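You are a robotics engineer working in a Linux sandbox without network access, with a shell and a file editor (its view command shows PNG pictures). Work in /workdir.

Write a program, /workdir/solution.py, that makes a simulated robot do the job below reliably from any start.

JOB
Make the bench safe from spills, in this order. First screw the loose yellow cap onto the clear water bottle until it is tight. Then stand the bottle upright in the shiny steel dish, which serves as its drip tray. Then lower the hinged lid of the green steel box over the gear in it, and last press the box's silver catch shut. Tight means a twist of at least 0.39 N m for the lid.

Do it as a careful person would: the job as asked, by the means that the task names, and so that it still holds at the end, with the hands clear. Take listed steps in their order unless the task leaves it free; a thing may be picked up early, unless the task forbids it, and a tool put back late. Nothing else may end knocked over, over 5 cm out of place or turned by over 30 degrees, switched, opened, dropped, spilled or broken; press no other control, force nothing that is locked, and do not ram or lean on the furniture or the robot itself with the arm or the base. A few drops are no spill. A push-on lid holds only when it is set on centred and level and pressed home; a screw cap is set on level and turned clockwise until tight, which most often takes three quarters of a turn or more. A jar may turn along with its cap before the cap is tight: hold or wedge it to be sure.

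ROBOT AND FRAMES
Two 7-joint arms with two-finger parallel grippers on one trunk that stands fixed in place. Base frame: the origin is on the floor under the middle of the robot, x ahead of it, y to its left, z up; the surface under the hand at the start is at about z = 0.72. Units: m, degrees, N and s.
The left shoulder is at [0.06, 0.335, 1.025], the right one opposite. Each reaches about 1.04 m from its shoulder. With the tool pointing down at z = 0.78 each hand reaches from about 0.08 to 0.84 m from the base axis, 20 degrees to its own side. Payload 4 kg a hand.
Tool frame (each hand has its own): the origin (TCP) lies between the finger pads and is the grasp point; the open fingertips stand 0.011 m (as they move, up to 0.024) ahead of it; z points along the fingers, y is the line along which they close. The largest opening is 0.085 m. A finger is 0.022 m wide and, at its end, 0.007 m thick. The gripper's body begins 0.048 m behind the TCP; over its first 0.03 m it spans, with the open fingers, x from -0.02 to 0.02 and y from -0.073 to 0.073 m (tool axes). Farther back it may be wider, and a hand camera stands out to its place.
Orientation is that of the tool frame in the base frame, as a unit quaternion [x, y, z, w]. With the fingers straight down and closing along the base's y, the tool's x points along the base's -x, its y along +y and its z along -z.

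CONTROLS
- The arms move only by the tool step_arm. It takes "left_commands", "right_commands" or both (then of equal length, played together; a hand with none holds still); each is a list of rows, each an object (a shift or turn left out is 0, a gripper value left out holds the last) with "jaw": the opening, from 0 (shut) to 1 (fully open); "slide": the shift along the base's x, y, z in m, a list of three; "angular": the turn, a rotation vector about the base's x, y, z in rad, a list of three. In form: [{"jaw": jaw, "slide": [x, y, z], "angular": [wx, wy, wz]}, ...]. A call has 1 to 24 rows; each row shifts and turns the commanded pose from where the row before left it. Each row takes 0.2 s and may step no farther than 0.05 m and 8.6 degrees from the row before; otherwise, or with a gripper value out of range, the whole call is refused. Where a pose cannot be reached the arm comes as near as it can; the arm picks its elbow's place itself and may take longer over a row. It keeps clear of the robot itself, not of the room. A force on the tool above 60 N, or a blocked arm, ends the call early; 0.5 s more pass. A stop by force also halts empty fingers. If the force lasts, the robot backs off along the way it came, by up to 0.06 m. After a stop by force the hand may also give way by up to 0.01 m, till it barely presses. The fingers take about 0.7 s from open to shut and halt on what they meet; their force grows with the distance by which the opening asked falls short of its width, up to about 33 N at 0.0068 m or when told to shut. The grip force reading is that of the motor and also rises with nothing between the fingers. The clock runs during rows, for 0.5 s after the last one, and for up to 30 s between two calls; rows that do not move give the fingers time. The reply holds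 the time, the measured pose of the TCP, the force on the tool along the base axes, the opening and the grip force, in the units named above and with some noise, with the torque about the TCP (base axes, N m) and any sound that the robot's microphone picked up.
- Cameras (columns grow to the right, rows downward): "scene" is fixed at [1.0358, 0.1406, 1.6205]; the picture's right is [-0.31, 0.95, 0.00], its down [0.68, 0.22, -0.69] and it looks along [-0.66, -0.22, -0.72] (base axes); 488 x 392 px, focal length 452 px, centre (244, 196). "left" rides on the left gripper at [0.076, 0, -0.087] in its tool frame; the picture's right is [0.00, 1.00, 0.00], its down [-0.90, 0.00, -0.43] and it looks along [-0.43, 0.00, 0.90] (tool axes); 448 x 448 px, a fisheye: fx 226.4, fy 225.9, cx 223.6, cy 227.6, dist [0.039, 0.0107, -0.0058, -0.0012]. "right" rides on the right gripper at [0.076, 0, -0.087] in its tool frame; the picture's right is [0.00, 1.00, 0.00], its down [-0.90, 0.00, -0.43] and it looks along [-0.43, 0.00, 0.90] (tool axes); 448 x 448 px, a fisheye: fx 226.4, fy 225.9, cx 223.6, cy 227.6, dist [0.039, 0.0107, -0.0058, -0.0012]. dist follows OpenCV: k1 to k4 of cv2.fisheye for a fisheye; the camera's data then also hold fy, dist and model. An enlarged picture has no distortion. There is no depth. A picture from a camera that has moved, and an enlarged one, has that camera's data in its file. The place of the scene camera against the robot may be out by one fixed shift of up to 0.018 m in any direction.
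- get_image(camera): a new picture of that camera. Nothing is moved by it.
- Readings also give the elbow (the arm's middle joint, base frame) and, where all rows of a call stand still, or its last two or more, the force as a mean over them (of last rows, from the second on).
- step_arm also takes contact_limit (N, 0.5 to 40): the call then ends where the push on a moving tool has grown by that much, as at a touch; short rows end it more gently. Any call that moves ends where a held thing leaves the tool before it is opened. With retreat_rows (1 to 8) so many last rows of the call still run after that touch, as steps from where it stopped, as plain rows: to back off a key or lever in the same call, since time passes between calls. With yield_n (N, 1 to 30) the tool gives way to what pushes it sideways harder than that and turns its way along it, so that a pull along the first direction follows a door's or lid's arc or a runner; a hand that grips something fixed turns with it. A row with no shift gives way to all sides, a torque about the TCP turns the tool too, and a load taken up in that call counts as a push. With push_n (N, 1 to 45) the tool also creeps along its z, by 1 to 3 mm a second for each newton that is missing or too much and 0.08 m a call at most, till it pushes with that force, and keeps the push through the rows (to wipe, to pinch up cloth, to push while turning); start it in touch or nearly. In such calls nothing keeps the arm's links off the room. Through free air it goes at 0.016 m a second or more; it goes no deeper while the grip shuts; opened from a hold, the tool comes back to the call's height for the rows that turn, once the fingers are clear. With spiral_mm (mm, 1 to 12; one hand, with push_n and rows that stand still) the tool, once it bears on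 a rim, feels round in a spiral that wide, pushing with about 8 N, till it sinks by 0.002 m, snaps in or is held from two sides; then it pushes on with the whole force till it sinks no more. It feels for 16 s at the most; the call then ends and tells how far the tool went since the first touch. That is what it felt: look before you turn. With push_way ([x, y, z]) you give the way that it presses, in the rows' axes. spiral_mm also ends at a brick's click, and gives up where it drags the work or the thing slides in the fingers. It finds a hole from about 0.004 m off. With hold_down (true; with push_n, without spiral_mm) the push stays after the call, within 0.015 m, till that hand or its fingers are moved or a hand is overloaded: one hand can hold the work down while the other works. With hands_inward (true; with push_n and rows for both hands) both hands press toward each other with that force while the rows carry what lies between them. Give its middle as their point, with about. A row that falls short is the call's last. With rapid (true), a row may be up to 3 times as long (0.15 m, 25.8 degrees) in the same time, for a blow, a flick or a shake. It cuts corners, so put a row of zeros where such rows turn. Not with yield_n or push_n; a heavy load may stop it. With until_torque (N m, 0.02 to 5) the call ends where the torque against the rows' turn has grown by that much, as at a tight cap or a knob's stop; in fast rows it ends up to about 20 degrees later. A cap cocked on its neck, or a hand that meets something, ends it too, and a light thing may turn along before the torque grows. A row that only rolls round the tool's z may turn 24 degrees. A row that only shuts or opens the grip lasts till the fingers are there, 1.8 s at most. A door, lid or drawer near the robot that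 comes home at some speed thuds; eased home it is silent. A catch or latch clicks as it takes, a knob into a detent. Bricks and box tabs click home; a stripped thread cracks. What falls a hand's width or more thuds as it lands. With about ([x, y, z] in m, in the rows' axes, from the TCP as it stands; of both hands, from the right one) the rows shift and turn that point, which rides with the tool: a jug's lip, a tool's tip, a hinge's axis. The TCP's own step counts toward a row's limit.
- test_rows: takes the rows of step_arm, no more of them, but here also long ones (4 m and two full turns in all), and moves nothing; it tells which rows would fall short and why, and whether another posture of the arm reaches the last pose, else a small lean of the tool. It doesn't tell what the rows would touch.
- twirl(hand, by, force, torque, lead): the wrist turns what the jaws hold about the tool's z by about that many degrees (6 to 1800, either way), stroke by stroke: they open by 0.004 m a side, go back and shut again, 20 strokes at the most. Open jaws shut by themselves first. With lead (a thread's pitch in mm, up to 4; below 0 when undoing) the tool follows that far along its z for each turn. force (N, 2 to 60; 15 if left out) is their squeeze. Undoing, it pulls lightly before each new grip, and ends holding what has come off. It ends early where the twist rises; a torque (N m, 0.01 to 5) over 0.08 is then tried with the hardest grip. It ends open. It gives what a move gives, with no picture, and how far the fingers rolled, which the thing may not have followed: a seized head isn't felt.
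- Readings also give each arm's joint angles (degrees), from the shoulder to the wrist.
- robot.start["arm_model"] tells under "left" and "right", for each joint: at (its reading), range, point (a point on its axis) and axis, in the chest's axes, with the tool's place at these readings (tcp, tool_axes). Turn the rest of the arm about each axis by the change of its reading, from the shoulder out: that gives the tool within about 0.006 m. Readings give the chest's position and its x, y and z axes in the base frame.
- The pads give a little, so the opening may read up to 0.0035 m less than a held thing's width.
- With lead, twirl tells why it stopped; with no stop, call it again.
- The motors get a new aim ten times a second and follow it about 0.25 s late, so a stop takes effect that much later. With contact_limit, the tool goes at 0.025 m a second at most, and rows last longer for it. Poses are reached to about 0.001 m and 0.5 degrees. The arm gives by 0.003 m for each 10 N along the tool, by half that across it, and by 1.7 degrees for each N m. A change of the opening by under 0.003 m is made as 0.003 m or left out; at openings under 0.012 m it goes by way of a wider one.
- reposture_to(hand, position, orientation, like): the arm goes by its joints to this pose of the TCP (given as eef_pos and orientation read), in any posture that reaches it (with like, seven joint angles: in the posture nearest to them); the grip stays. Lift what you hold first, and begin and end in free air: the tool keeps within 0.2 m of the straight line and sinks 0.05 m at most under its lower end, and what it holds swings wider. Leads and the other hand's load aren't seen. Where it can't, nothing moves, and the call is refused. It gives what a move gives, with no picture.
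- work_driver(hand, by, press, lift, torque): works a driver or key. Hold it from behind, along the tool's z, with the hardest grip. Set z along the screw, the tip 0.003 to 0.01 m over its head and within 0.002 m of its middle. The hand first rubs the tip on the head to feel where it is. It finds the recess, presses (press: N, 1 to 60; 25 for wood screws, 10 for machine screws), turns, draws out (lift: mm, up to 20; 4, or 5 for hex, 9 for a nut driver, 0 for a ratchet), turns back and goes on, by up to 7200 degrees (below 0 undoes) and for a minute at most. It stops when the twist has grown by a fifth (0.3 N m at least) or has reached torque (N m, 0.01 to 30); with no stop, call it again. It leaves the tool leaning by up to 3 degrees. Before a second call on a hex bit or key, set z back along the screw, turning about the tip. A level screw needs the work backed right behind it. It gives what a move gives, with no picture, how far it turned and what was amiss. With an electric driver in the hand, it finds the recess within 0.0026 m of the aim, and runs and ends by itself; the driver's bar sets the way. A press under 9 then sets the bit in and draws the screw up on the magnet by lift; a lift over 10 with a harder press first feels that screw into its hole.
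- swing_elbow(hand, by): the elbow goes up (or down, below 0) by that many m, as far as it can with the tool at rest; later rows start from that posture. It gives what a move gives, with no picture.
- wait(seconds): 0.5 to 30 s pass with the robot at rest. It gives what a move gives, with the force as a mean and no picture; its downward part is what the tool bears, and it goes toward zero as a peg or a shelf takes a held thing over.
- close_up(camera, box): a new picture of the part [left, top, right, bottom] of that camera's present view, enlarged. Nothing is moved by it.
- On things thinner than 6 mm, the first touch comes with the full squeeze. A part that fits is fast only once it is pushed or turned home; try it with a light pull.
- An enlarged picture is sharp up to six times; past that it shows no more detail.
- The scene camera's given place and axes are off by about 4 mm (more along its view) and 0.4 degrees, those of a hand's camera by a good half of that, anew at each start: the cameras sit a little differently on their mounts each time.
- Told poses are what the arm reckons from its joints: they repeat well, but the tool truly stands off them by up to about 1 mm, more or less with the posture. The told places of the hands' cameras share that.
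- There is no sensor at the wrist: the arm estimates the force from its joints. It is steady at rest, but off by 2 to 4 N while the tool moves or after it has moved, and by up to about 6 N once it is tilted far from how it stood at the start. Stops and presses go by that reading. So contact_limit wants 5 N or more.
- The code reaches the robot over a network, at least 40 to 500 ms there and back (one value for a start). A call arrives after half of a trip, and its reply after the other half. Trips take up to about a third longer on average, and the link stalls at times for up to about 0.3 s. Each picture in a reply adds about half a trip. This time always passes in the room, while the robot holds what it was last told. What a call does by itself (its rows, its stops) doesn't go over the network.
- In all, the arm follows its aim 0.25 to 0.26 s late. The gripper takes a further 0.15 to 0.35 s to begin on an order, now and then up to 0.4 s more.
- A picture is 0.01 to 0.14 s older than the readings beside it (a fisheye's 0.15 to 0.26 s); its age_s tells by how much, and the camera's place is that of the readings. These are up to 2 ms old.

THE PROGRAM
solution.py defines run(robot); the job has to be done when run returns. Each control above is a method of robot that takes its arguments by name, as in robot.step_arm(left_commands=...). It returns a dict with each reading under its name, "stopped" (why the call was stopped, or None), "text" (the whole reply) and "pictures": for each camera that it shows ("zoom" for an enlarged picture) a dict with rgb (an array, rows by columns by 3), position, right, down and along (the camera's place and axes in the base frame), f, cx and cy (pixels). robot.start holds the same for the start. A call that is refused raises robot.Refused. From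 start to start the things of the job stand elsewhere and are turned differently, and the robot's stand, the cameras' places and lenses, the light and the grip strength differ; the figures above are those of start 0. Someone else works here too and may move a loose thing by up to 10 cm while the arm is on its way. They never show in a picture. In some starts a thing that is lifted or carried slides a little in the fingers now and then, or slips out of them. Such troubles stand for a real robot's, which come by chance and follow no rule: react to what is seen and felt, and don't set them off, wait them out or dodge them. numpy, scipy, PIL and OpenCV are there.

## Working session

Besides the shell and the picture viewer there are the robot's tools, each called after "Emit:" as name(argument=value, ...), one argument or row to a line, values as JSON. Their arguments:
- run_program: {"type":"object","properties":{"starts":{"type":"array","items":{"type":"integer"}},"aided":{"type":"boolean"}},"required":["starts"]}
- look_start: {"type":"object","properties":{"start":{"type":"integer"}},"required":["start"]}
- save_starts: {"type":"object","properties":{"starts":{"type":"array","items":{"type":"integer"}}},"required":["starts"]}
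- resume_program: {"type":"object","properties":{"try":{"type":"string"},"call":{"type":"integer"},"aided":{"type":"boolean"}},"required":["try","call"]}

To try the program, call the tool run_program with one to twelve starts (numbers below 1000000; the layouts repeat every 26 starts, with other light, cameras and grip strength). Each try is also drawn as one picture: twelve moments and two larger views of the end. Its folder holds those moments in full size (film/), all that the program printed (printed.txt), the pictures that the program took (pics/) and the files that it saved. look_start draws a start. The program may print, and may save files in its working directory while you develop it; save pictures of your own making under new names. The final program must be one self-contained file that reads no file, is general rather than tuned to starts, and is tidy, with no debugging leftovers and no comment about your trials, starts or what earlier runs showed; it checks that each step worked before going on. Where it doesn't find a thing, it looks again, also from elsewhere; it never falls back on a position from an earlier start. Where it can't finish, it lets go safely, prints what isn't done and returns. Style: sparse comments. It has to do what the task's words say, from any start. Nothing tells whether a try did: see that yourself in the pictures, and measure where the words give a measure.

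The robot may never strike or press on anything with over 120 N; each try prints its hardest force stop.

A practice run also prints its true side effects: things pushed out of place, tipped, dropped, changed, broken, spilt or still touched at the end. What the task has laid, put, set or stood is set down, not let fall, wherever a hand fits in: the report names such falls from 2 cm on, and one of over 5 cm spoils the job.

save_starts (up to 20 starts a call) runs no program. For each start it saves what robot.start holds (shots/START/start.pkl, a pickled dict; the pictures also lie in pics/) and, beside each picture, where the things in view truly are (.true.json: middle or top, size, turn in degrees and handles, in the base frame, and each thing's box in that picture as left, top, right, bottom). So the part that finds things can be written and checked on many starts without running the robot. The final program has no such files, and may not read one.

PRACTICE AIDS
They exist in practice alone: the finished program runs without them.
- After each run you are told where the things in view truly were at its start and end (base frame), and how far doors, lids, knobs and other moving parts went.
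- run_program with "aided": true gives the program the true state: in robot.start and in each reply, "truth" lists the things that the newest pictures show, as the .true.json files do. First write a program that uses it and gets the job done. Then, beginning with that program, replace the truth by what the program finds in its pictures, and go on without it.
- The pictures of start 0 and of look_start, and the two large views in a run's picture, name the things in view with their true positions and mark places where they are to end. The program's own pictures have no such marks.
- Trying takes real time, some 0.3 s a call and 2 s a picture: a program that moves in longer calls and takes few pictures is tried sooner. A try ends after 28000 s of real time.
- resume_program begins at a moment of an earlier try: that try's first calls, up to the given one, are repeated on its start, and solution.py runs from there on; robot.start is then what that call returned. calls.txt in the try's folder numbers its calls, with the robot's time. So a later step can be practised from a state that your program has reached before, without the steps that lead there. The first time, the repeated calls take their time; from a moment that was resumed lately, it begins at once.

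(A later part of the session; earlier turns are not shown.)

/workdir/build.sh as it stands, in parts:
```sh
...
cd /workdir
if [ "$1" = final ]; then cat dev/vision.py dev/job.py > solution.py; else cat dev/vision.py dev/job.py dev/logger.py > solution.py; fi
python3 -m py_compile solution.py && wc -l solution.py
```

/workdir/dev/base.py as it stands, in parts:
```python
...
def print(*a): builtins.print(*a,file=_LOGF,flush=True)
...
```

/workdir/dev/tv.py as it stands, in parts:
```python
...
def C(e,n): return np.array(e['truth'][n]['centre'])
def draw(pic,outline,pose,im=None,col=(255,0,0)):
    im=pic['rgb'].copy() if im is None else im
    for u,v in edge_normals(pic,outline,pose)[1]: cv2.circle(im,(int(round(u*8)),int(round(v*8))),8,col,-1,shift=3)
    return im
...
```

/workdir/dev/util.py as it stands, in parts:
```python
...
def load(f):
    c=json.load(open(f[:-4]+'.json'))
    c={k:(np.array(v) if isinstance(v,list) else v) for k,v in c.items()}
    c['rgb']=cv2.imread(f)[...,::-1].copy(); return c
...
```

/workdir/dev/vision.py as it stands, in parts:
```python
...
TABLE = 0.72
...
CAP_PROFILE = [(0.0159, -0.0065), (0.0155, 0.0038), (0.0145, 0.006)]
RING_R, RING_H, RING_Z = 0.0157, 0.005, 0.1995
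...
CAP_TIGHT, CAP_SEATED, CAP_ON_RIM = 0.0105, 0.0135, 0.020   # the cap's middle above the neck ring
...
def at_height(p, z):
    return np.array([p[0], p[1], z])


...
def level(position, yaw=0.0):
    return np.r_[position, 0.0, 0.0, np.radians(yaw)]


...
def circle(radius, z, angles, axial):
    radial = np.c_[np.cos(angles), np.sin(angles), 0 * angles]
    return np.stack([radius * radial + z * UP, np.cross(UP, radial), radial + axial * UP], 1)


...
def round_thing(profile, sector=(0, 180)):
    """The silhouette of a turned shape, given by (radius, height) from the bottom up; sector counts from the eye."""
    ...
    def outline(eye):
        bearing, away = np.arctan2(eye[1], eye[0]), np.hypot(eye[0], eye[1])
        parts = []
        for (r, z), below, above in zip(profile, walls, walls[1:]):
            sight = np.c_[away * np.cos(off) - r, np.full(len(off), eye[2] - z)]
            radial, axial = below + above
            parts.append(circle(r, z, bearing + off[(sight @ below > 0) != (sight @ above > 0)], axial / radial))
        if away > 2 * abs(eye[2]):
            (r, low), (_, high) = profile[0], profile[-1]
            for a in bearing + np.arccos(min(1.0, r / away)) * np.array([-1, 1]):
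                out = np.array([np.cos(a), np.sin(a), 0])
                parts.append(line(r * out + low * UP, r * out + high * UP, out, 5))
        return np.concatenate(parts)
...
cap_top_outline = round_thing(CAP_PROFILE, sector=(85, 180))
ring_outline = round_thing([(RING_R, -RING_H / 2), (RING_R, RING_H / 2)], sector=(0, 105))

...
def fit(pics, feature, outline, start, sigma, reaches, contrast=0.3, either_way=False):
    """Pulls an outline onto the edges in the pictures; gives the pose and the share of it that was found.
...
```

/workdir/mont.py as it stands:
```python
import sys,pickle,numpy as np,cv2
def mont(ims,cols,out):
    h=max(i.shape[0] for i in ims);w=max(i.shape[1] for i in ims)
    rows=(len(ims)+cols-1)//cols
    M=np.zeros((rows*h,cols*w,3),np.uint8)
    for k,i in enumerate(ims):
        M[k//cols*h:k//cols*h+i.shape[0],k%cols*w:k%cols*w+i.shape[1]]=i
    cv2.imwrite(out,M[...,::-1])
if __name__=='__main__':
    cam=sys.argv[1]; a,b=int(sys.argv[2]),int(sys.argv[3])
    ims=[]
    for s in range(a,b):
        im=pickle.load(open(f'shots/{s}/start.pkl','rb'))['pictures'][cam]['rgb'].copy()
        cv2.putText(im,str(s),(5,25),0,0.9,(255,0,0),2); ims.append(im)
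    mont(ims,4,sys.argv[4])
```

View /workdir/pics/a.png

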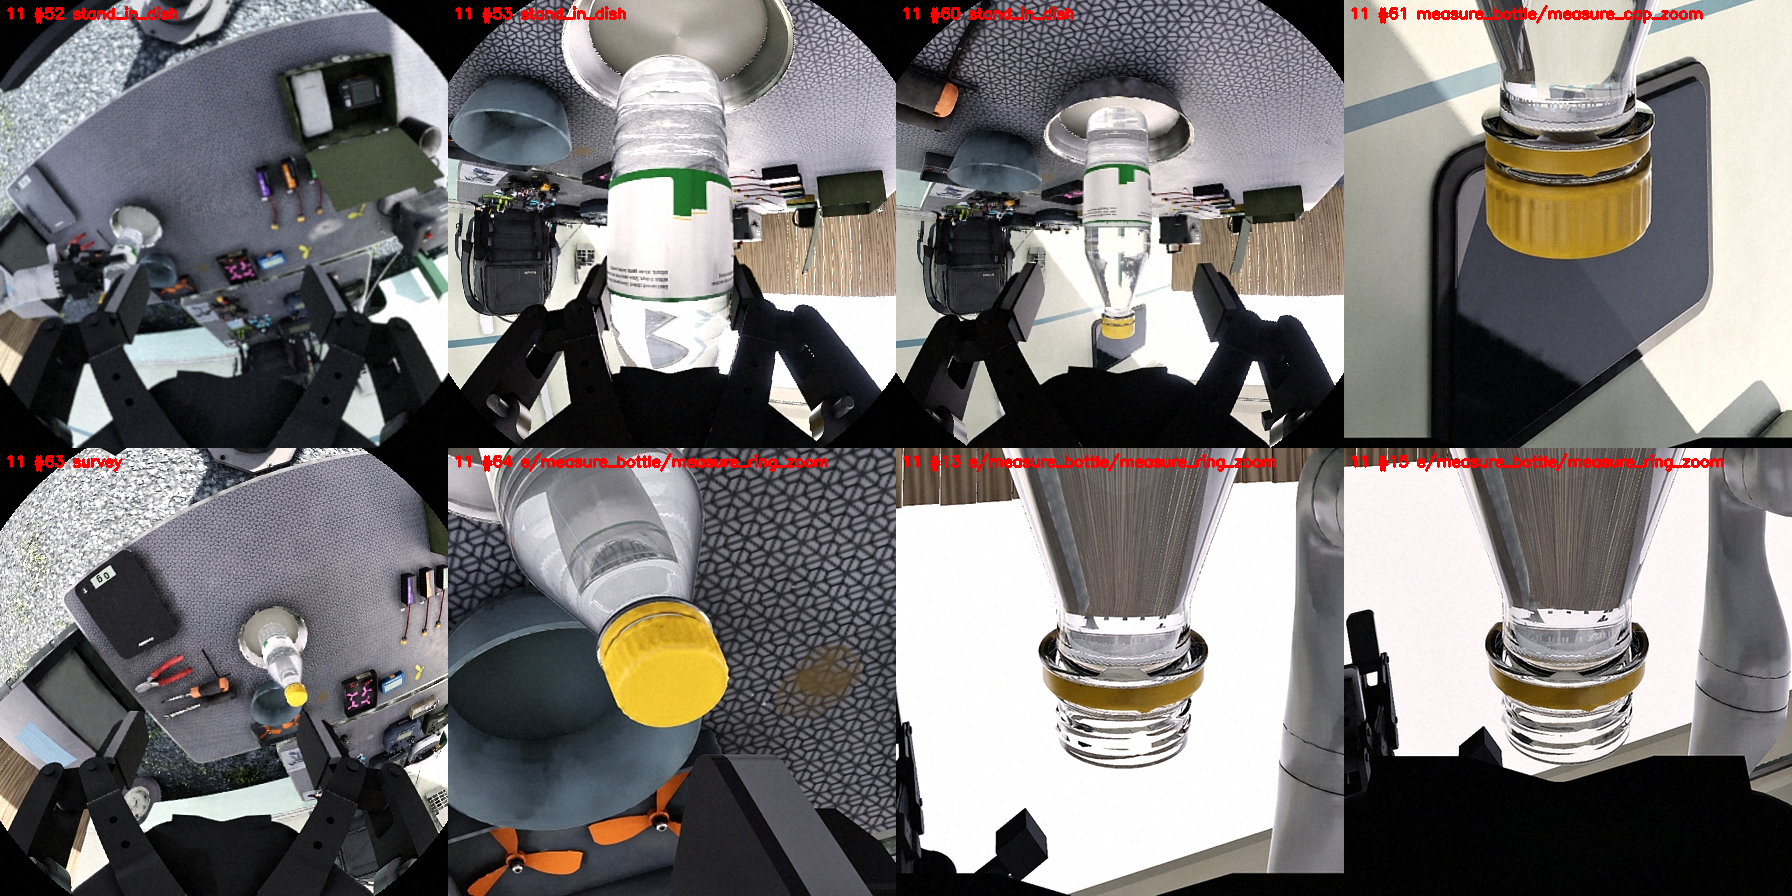

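```bash
cd /workdir; cat > dev/t8.py <<'E'
from tv import *
capped_outline = round_thing([(RING_R, -0.0135), *CAP_PROFILE[1:]])
ims=[]
for d,ix in [('018_start11',[61,64,73]),('018_start12',[54,60,72])]:
    L=pickle.load(open('/workdir/runs/'+d+'/log.pkl','rb'))
    for i in ix:
        e=L[i]; P=C(e,'lid')
        for off in ([0,0,0],[0.004,-0.004,-0.008]):
            p,q=fit([e['pic']],yellow,capped_outline,level(P+off),[0.008,0.008,0.008,0,0,0],[0.012,0.008,0.004,0.002,0.002])
            print(d,i,(p[:3]-P)*1000,round(q,2))
        ims.append(draw(e['pic'],capped_outline,p))
mont(ims,3,'/workdir/pics/a.png')
E
cd dev; python3 t8.py; grep "^CALL" ../runs/018_start11/dev.txt | sed -n 1,75p | cut -c1-210
```

```text
018_start11 61 [3.3 2.  3.7] 0.5
018_start11 61 [2.5 1.  3.2] 0.5
018_start11 64 [ 2.8 -1.2  0.5] 1.0
018_start11 64 [ 3.2 -1.2  0.1] 1.0
018_start11 73 [ 2.7 -1.2  0.8] 1.0
018_start11 73 [ 3.1 -1.2  0.4] 1.0
018_start12 54 [0.6 0.2 6.9] 0.2
018_start12 54 [ 0.5  5.9 -2.5] 0.54
018_start12 60 [ 4.7 -0.5 -7.6] 1.0
018_start12 60 [ 4.8 -0.5 -7.9] 1.0
018_start12 72 [ 4.6 -0.8 -7.8] 1.0
018_start12 72 [ 4.7 -0.8 -8.1] 0.99
CALL 1 survey/to_lookout reposture_to left t 3.6 [0.4801, 0.2497, 1.1199] w 0.0851 F [-0.6, 2.8, -1.5] j [11, 9, -3, 84, 5, 78, 155] 
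CALL 2 survey/to_lookout reposture_to right t 6.1 [0.5201, -0.3802, 1.1202] w 0.0851 F [-0.5, 0.8, 0.5] j [-6, 14, -2, 78, 4, 79, 158] 
CALL 3 survey step_arm left t 7.0 [0.48, 0.25, 1.1199] w 0.0851 F [2.2, 1.6, -1.1] j [11, 9, -3, 84, 4, 78, 156] EXTRA ["left joints allow a turn about the tool's z of: [20.0, -340.0]"]
CALL 6 survey step_arm right t 9.2 [0.52, -0.3798, 1.1201] w 0.0851 F [-0.6, 0.9, 0.6] j [-6, 14, -2, 78, 4, 79, 158] EXTRA ["right joints allow a turn about the tool's z of: [360.0, -20.0]"]
CALL 9 survey step_arm left t 12.6 [0.5007, 0.0412, 1.1204] w 0.0851 F [-0.3, 2.8, -0.3] j [29, 24, -11, 64, 9, 84, 151] EXTRA ["left joints allow a turn about the tool's z of: [30.0, -360.0]"]
CALL 11 survey step_arm left t 15.6 [0.4798, 0.2481, 1.1199] w 0.0851 F [0.1, 2.6, -0.4] j [11, 9, -4, 84, 5, 78, 155] EXTRA ["left joints allow a turn about the tool's z of: [20.0, -340.0]"]
CALL 12 survey step_arm right t 18.3 [0.5995, -0.1612, 1.1212] w 0.0851 F [-0.9, 0.2, 0.7] j [14, 28, -11, 58, 11, 84, 151] EXTRA ["right joints allow a turn about the tool's z of: [360.0, -30.0]"]
CALL 14 grip_bottle reposture_to right t 31.1 [0.4913, -0.3217, 1.1051] w 0.0851 F [-0.2, -2.1, -0.9] j [-40, 43, -29, 66, -32, 108, -61] 
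CALL 15 grip_bottle step_arm right t 32.3 [0.492, -0.3228, 1.0345] w 0.0851 F [-0.3, -0.3, -1.8] j [-41, 47, -29, 73, -29, 100, -55] EXTRA ["right joints allow a turn about the tool's z of: [140.0, -300.0]"]
CALL 18 grip_bottle step_arm right t 34.2 [0.4912, -0.3209, 0.9546] w 0.0851 F [0.2, 0.0, 0.4] j [-40, 52, -27, 78, -26, 91, -48] EXTRA ["right joints allow a turn about the tool's z of: [150.0, -300.0]"]
CALL 21 grip_bottle step_arm right t 36.0 [0.4908, -0.3202, 0.8752] w 0.0851 F [0.0, -0.6, -0.4] j [-39, 60, -26, 79, -23, 85, -44] EXTRA ["right joints allow a turn about the tool's z of: [150.0, -290.0]"]
CALL 24 grip_bottle step_arm right t 37.7 [0.4804, -0.2877, 0.8709] w 0.0851 F [0.2, -0.8, -0.8] j [-38, 58, -26, 85, -25, 79, -43] EXTRA ["right joints allow a turn about the tool's z of: [160.0, -290.0]"]
CALL 27 grip_bottle step_arm right t 39.4 [0.4712, -0.2584, 0.8695] w 0.0851 F [-0.9, -1.2, -1.1] j [-36, 57, -27, 89, -27, 75, -43] EXTRA ["right joints allow a turn about the tool's z of: [160.0, -300.0]"]
CALL 30 grip_bottle step_arm right t 41.5 [0.4573, -0.2161, 0.8353] w 0.0851 F [1.1, -1.5, -0.5] j [-34, 60, -29, 94, -28, 66, -41] EXTRA ["right joints allow a turn about the tool's z of: [160.0, -300.0]"]
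CALL 31 grip_bottle/shut_on_bottle step_arm right t 43.5 [0.4572, -0.2165, 0.8358] w 0.0585 F [0.7, -1.9, -0.8] j [-34, 60, -29, 95, -28, 66, -41] EXTRA ["right joints allow a turn about the tool's z of: [160.0
CALL 34 move_to_work_spot step_arm right t 45.6 [0.4575, -0.2158, 0.8505] w 0.0585 F [0.0, -0.7, -7.0] j [-34, 58, -29, 95, -28, 67, -42] EXTRA ["right joints allow a turn about the tool's z of: [160.0, -300.0]
CALL 37 move_to_work_spot/carry_bottle step_arm right t 47.8 [0.42, -0.1793, 0.8496] w 0.0585 F [-0.5, -1.4, -6.9] j [-28, 58, -30, 95, -24, 70, -41] EXTRA ["right joints allow a turn about the tool's z of: [16
CALL 40 move_to_work_spot/lower_bottle/carry_bottle step_arm right t 49.3 [0.42, -0.1791, 0.8437] w 0.0585 F [-0.5, -1.4, -6.0] j [-28, 59, -30, 95, -24, 69, -41] EXTRA ["right joints allow a turn about the too
CALL 43 move_to_work_spot/lower_bottle step_arm right t 51.9 [0.4201, -0.1792, 0.8358] w 0.0585 F [-0.4, -1.4, -4.0] j [-27, 60, -29, 95, -24, 69, -40] EXTRA ["right joints allow a turn about the tool's z of: [
CALL 44 move_to_work_spot/release_bottle step_arm right t 53.2 [0.4201, -0.1791, 0.8359] w 0.068 F [-0.4, -1.3, -0.4] j [-27, 60, -29, 95, -24, 69, -40] EXTRA ["right joints allow a turn about the tool's z of: 
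CALL 45 move_to_work_spot/release_bottle step_arm right t 54.7 [0.4201, -0.1792, 0.8358] w 0.0851 F [-0.4, -1.3, -0.5] j [-27, 60, -29, 95, -24, 69, -40] EXTRA ["right joints allow a turn about the tool's z of:
CALL 46 move_to_work_spot step_arm right t 55.6 [0.4195, -0.1797, 0.8348] w 0.0851 F [-0.5, -1.5, -0.7] j [-27, 60, -29, 95, -24, 68, -40] EXTRA ["right joints allow a turn about the tool's z of: [160.0, -300.0
CALL 47 move_to_work_spot/shut_on_bottle step_arm right t 57.6 [0.42, -0.1795, 0.8351] w 0.0585 F [-0.6, -1.0, -0.5] j [-27, 60, -29, 95, -24, 68, -40] EXTRA ["right joints allow a turn about the tool's z of: [
CALL 50 measure_neck step_arm left t 64.4 [0.429, -0.104, 1.0226] w 0.0851 F [-0.3, 3.2, -1.3] j [57, 39, 19, 56, -13, 88, -49] EXTRA ["left joints allow a turn about the tool's z of: [250.0, -140.0]"]
CALL 51 measure_neck step_arm left t 66.2 [0.4182, -0.1778, 1.0012] w 0.0851 F [0.1, 1.5, 0.6] j [64, 48, 26, 44, -19, 92, -91] EXTRA ["left joints allow a turn about the tool's z of: [290.0, -90.0]"]
CALL 54 measure_neck step_arm left t 72.0 [0.4209, -0.1793, 0.9988] w 0.0851 F [-0.9, 3.2, -0.4] j [52, 48, -8, 43, 6, 90, 78] EXTRA ["left joints allow a turn about the tool's z of: [110.0, -270.0]"]
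CALL 57 pick_cap step_arm left t 73.9 [0.4206, -0.1796, 0.999] w 0.0524 F [-0.8, 3.3, -0.3] j [52, 48, -8, 43, 6, 90, 78] EXTRA ["left joints allow a turn about the tool's z of: [110.0, -270.0]"]
CALL 58 pick_cap step_arm left t 75.8 [0.5173, 0.0058, 1.0005] w 0.0524 F [0.1, 2.7, -0.3] j [31, 37, -8, 63, 5, 80, 97] EXTRA ["left joints allow a turn about the tool's z of: [90.0, -300.0]"]
CALL 59 pick_cap step_arm left t 77.3 [0.5176, 0.0072, 0.8703] w 0.0524 F [-0.2, 3.3, 0.7] j [31, 43, -7, 76, 5, 61, 96] EXTRA ["left joints allow a turn about the tool's z of: [110.0, -310.0]"]
CALL 62 pick_cap step_arm left t 79.2 [0.519, -0.0006, 0.7897] w 0.0524 F [0.6, 3.9, -1.0] j [32, 50, -7, 78, 7, 52, 95] EXTRA ["left joints allow a turn about the tool's z of: [110.0, -320.0]"]
CALL 65 pick_cap step_arm left t 80.8 [0.5193, -0.0007, 0.7699] w 0.0524 F [-0.8, 2.2, -0.6] j [32, 52, -7, 80, 7, 49, 94] EXTRA ["left joints allow a turn about the tool's z of: [110.0, -320.0]"]
CALL 68 pick_cap step_arm left t 85.6 [0.5197, -0.0007, 0.7408] w 0.0524 F [0.5, 3.5, 0.5] j [33, 54, -5, 80, 6, 45, 95] EXTRA ["left joints allow a turn about the tool's z of: [110.0, -320.0]", "stopped in row
CALL 69 pick_cap step_arm left t 86.7 [0.5192, -0.0008, 0.7444] w 0.0524 F [1.7, 2.1, -0.6] j [33, 54, -6, 80, 6, 47, 95] EXTRA ["left joints allow a turn about the tool's z of: [110.0, -320.0]"]
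CALL 70 pick_cap step_arm left t 88.1 [0.519, -0.0008, 0.7442] w 0.0312 F [1.5, 2.2, -0.5] j [33, 54, -6, 80, 6, 47, 95] EXTRA ["left joints allow a turn about the tool's z of: [110.0, -320.0]"]
CALL 71 pick_cap step_arm left t 91.4 [0.5186, -0.0004, 1.0] w 0.0312 F [1.2, 3.0, -0.7] j [32, 38, -7, 61, 4, 82, 96] EXTRA ["left joints allow a turn about the tool's z of: [90.0, -300.0]"]
CALL 72 seat_cap step_arm left t 94.3 [0.4211, -0.1802, 1.0008] w 0.0312 F [1.4, 2.3, -0.7] j [52, 48, -8, 42, 6, 90, 78] EXTRA ["left joints allow a turn about the tool's z of: [110.0, -270.0]"]
CALL 75 seat_cap/line_up_cap step_arm left t 96.3 [0.4193, -0.1798, 0.973] w 0.0312 F [-0.4, 3.2, -0.4] j [52, 48, -8, 47, 6, 85, 77] EXTRA ["left joints allow a turn about the tool's z of: [110.0, -270.0]"]
CALL 78 seat_cap/line_up_cap step_arm left t 97.8 [0.4195, -0.181, 0.9716] w 0.0312 F [0.6, 2.0, 0.5] j [52, 48, -8, 47, 6, 85, 77] EXTRA ["left joints allow a turn about the tool's z of: [110.0, -270.0]"]
CALL 81 seat_cap/line_up_cap step_arm left t 99.3 [0.4182, -0.1805, 0.9734] w 0.0312 F [0.4, 3.1, 0.8] j [52, 48, -8, 47, 6, 85, 77] EXTRA ["left joints allow a turn about the tool's z of: [110.0, -270.0]"]
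CALL 84 seat_cap/line_up_cap step_arm left t 100.8 [0.4197, -0.1808, 0.9717] w 0.0312 F [-0.3, 2.1, 0.6] j [52, 48, -8, 47, 6, 85, 77] EXTRA ["left joints allow a turn about the tool's z of: [110.0, -270.0]"]
CALL 87 seat_cap/line_up_cap step_arm left t 102.5 [0.4192, -0.1799, 0.9735] w 0.0312 F [1.0, 3.0, -1.1] j [52, 48, -8, 47, 6, 85, 77] EXTRA ["left joints allow a turn about the tool's z of: [110.0, -270.0]"]
CALL 88 seat_cap step_arm left t 106.2 [0.4186, -0.1801, 0.9507] w 0.0312 F [0.8, 2.4, -0.7] j [52, 48, -8, 50, 6, 82, 77] EXTRA ["left joints allow a turn about the tool's z of: [110.0, -280.0]", "stopped in r
CALL 89 seat_cap step_arm left t 107.5 [0.4186, -0.1801, 0.9507] w 0.0471 F [1.9, 2.2, -0.1] j [52, 48, -8, 50, 6, 82, 77] EXTRA ["left joints allow a turn about the tool's z of: [110.0, -280.0]"]
CALL 92 tighten step_arm left t 108.9 [0.4203, -0.1791, 0.9518] w 0.0471 F [0.8, 1.5, -1.8] j [52, 48, -8, 50, 6, 82, 77] EXTRA ["left joints allow a turn about the tool's z of: [110.0, -280.0]"]
CALL 93 tighten twirl left t 139.1 [0.4202, -0.1792, 0.9491] w 0.0475 F [0.4, 3.4, -0.6] j [47, 50, -20, 50, 15, 82, 102] EXTRA ['fingers rolled: 232.0', 'strokes: 4', 'stopped: the twist at the wrist rose to t
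CALL 94 tighten step_arm left t 140.0 [0.4202, -0.1792, 0.9491] w 0.0475 F [0.6, 3.4, -0.7] j [47, 50, -20, 50, 15, 82, 102] EXTRA ["left joints allow a turn about the tool's z of: [80.0, -300.0]"]
CALL 95 tighten step_arm left t 141.4 [0.4194, -0.1794, 0.952] w 0.0475 F [0.2, 2.3, 0.2] j [49, 49, -14, 50, 11, 82, 74] EXTRA ["left joints allow a turn about the tool's z of: [110.0, -270.0]"]
CALL 98 tighten step_arm left t 143.5 [0.4196, -0.1791, 0.9519] w 0.0851 F [1.2, 2.5, 0.1] j [49, 49, -14, 50, 11, 82, 75] EXTRA ["left joints allow a turn about the tool's z of: [110.0, -270.0]"]
CALL 99 tighten step_arm left t 145.0 [0.4202, -0.1798, 1.0801] w 0.0851 F [0.8, 2.7, 0.2] j [52, 51, -14, 21, 11, 109, 77] EXTRA ["left joints allow a turn about the tool's z of: [100.0, -260.0]"]
CALL 100 stand_in_dish step_arm left t 147.8 [0.4999, 0.0003, 1.1603] w 0.0851 F [1.4, 3.9, -0.2] j [25, 26, -26, 57, 17, 87, 155] EXTRA ["left joints allow a turn about the tool's z of: [20.0, -350.0]"]
CALL 101 stand_in_dish step_arm right t 149.7 [0.4198, -0.1804, 0.902] w 0.0585 F [0.5, -1.3, -7.1] j [-28, 52, -30, 95, -26, 75, -44] EXTRA ["right joints allow a turn about the tool's z of: [160.0, -310.0]"]
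CALL 104 carry_bottle step_arm right t 155.6 [0.6803, -0.3367, 0.9022] w 0.0585 F [-2.3, 0.9, -3.7] j [-43, 52, -29, 94, -61, 41, -52] EXTRA ["right joints allow a turn about the tool's z of: [130.0, -330.0]"]
CALL 109 carry_bottle step_arm right t 157.9 [0.6787, -0.3316, 0.9018] w 0.0585 F [-1.0, 0.1, -3.1] j [-43, 52, -29, 95, -62, 40, -52] EXTRA ["right joints allow a turn about the tool's z of: [130.0, -330.0]"]
CALL 112 lower_bottle/carry_bottle step_arm right t 160.3 [0.6799, -0.3324, 0.8564] w 0.0585 F [-1.8, -0.3, -2.8] j [-43, 58, -30, 95, -64, 38, -45] EXTRA ["right joints allow a turn about the tool's z of: [130
CALL 115 lower_bottle step_arm right t 162.9 [0.6799, -0.3317, 0.8493] w 0.0585 F [-1.6, -0.1, -1.1] j [-43, 58, -30, 95, -64, 37, -44] EXTRA ["right joints allow a turn about the tool's z of: [130.0, -320.0]",
CALL 116 release_bottle step_arm right t 164.2 [0.68, -0.3316, 0.8496] w 0.068 F [-1.8, 0.2, 1.5] j [-43, 58, -30, 94, -64, 37, -45] EXTRA ["right joints allow a turn about the tool's z of: [130.0, -320.0]"]
CALL 117 release_bottle step_arm right t 165.5 [0.6801, -0.3318, 0.8489] w 0.0847 F [-2.2, 0.0, 1.4] j [-43, 58, -29, 94, -63, 38, -46] EXTRA ["right joints allow a turn about the tool's z of: [130.0, -320.0]"]
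CALL 118 back_off_bottle step_arm right t 167.4 [0.6178, -0.4103, 0.8896] w 0.0847 F [-0.5, 0.1, 0.8] j [-52, 51, -26, 97, -57, 49, -48] EXTRA ["right joints allow a turn about the tool's z of: [130.0, -320.0]"
CALL 121 stand_in_dish step_arm right t 169.6 [0.6175, -0.4102, 1.0498] w 0.0847 F [-1.3, -0.6, 1.1] j [-52, 35, -25, 90, -52, 62, -69] EXTRA ["right joints allow a turn about the tool's z of: [110.0, -330.0]"]
CALL 122 let_go step_arm left t 170.5 [0.5002, -0.0, 1.1605] w 0.0851 F [-0.2, 3.0, -1.2] j [25, 26, -26, 57, 17, 87, 155] EXTRA ["left joints allow a turn about the tool's z of: [20.0, -350.0]"]
CALL 123 let_go step_arm right t 171.4 [0.6175, -0.4108, 1.0804] w 0.0847 F [-1.8, 0.2, 0.7] j [-52, 33, -24, 87, -52, 66, -72] EXTRA ["right joints allow a turn about the tool's z of: [110.0, -330.0]"]
CALL 124 survey/to_lookout reposture_to right t 183.8 [0.5202, -0.3795, 1.1199] w 0.0847 F [-0.5, 0.1, -0.2] j [-6, 14, -3, 78, 4, 79, 158] 
CALL 125 survey/to_lookout reposture_to left t 186.6 [0.4801, 0.2502, 1.1194] w 0.0851 F [-0.8, 2.6, -0.2] j [11, 9, -2, 84, 4, 78, 156] 
CALL 126 survey step_arm left t 187.5 [0.4806, 0.2491, 1.1207] w 0.0851 F [0.3, 2.0, -0.6] j [12, 9, -2, 84, 4, 78, 155] EXTRA ["left joints allow a turn about the tool's z of: [20.0, -340.0]"]
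CALL 128 survey step_arm right t 189.4 [0.5202, -0.3798, 1.1199] w 0.0847 F [-0.5, 0.1, -0.3] j [-6, 14, -3, 78, 4, 79, 158] EXTRA ["right joints allow a turn about the tool's z of: [360.0, -20.0]"]
CALL 131 survey step_arm left t 193.1 [0.4996, 0.0409, 1.1205] w 0.0851 F [0.1, 4.3, 0.3] j [30, 23, -10, 65, 9, 84, 151] EXTRA ["left joints allow a turn about the tool's z of: [30.0, -360.0]"]
CALL 133 survey step_arm left t 196.3 [0.4805, 0.2499, 1.1194] w 0.0851 F [-0.8, 2.2, -0.6] j [10, 9, -4, 84, 4, 78, 156] EXTRA ["left joints allow a turn about the tool's z of: [20.0, -340.0]"]
CALL 134 survey step_arm right t 198.9 [0.5992, -0.161, 1.1212] w 0.0847 F [-0.5, 0.8, 1.4] j [15, 28, -9, 58, 10, 84, 152] EXTRA ["right joints allow a turn about the tool's z of: [360.0, -30.0]"]
CALL 136 survey step_arm right t 201.9 [0.4209, -0.1981, 1.1594] w 0.0847 F [-0.4, 0.4, -0.7] j [11, 10, -12, 75, 2, 95, 148] EXTRA ["right joints allow a turn about the tool's z of: [330.0, -30.0]"]
CALL 138 survey step_arm right t 204.5 [0.6606, -0.3218, 1.0999] w 0.0847 F [-1.1, 1.1, 1.8] j [2, 35, -2, 48, 6, 88, 151] EXTRA ["right joints allow a turn about the tool's z of: [350.0, -30.0]"]
CALL 140 survey step_arm left t 207.7 [0.62, 0.0807, 1.1012] w 0.0851 F [1.5, 2.2, -0.5] j [22, 37, -7, 46, 8, 88, 162] EXTRA ["left joints allow a turn about the tool's z of: [20.0, -360.0]"]
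CALL 142 survey step_arm left t 210.9 [0.4214, 0.1489, 1.1585] w 0.0851 F [-0.1, 3.6, -0.8] j [19, 13, -10, 71, 2, 96, 152] EXTRA ["left joints allow a turn about the tool's z of: [20.0, -340.0]"]
CALL 144 let_go step_arm left t 212.3 [0.4214, 0.149, 1.1587] w 0.0851 F [-0.1, 3.6, -1.0] j [19, 13, -10, 71, 2, 96, 152] EXTRA ["left joints allow a turn about the tool's z of: [20.0, -340.0]"]
CALL 145 survey/to_lookout reposture_to right t 214.5 [0.5205, -0.38, 1.1202] w 0.0847 F [-0.5, 0.3, 0.2] j [-7, 14, -4, 78, 4, 79, 158] 
CALL 146 survey/to_lookout reposture_to left t 216.4 [0.4801, 0.2499, 1.1198] w 0.0851 F [-0.6, 2.0, 0.6] j [10, 9, -4, 84, 5, 78, 156] 
```

View /workdir/pics/a.png

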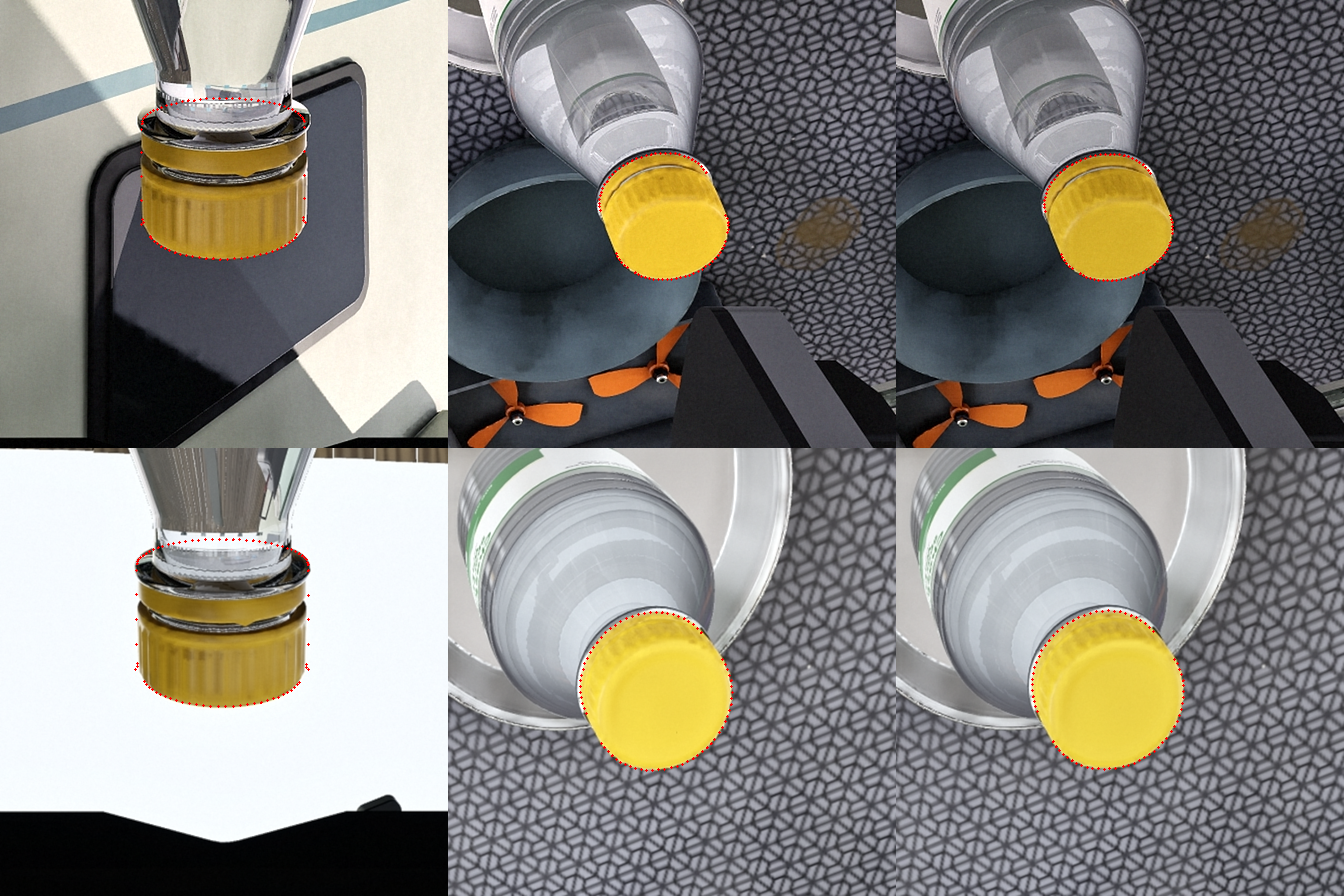

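```bash
cd /workdir; python3 - <<'E'
import re
s=open('dev/vision.py').read()
old=s[s.index("        for (r, z), below, above in zip(profile, walls, walls[1:]):"):s.index("        if away > 2 * abs(eye[2]):")]
new='''        for (r, z), below, above in zip(profile, walls, walls[1:]):
            sight = np.c_[away * np.cos(off) - r, np.full(len(off), eye[2] - z)]
            grazed = ((sight @ below > 0) & (z > profile[0, 1])) != (sight @ above > 0)
            radial, axial = below + above
            parts.append(circle(r, z, bearing + off[grazed], axial / radial))
'''
s=s.replace(old,new)
s=s.replace("ring_outline = round_thing(","capped_outline = round_thing([(RING_R, -CAP_TIGHT - RING_H / 2), *CAP_PROFILE[1:]])\nring_outline = round_thing(")
open('dev/vision.py','w').write(s)
E
cat > dev/t8.py <<'E'
from tv import *
ims=[]
for d,ix,ix2 in [('018_start11',[61,64],[3,7,9,11,13,15]),('018_start12',[54,60],[6,10,12,14,16,18])]:
    L=pickle.load(open('/workdir/runs/'+d+'/log.pkl','rb'))
    for i in ix+ix2:
        e=L[i]; P=C(e,'lid') if i in ix else at_height(C(e,'water bottle'),TABLE+RING_Z); o=capped_outline if i in ix else ring_outline
        for off in ([0,0,0],[0.004,-0.004,-0.006]):
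            p,q=fit([e['pic']],yellow,o,level(P+off),[0.008,0.008,0.008,0,0,0],[0.012,0.008,0.004,0.002,0.002])
            print(d,i,(p[:3]-P)*1000,round(q,2))
        ims.append(draw(e['pic'],o,p))
mont([cv2.resize(i,(336,336)) for i in ims],4,'/workdir/pics/a.png')
E
cd dev; python3 t8.py
```

```text
018_start11 61 [2.9 1.6 3.5] 0.88
018_start11 61 [2.9 1.4 3.4] 0.88
018_start11 64 [ 1.1 -1.2  2.1] 1.0
018_start11 64 [ 1.4 -1.2  1.7] 1.0
018_start11 3 [ 1.1 -1.5  1.1] 1.0
018_start11 3 [ 1.1 -1.  -0.3] 1.0
018_start11 7 [0.9 0.3 1.2] 0.96
018_start11 7 [ 1.1 -0.3  1.4] 0.96
018_start11 9 [0.6 0.3 2. ] 0.77
018_start11 9 [ 0.8 -0.6  2.1] 0.77
018_start11 11 [-0.7  4.8  3.2] 0.5
018_start11 11 [0.2 2.4 2.3] 0.5
018_start11 13 [-0.4  4.1  3.1] 0.49
018_start11 13 [0.6 1.2 1.8] 0.54
018_start11 15 [0.2 2.6 3.1] 0.49
018_start11 15 [ 1.5 -1.1  1. ] 0.51
018_start12 54 [ 2.1 15.9  1.9] 0.87
018_start12 54 [ 2.  15.4  1.7] 0.87
018_start12 60 [ 4.4 -0.6 -7. ] 1.0
018_start12 60 [ 4.4 -0.6 -7.1] 1.0
018_start12 6 [ 2.9 -4.  -2.9] 0.98
018_start12 6 [ 3.2 -2.9 -4.7] 0.95
018_start12 10 [-0.7  7.2  1.5] 0.85
018_start12 10 [-0.6  6.8  1.7] 0.85
018_start12 12 [-1.7  8.6  0.1] 0.77
018_start12 12 [0.7 1.9 0.7] 0.65
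018_start12 14 [-2.6 11.9 -0.3] 0.45
018_start12 14 [ 0.6  2.5 -3.4] 0.36
018_start12 16 [-3.  12.8  0.3] 0.42
018_start12 16 [-0.9  5.7 -2.9] 0.45
018_start12 18 [-3.5 14.1  1.2] 0.42
018_start12 18 [-1.5  6.3 -3. ] 0.44
```

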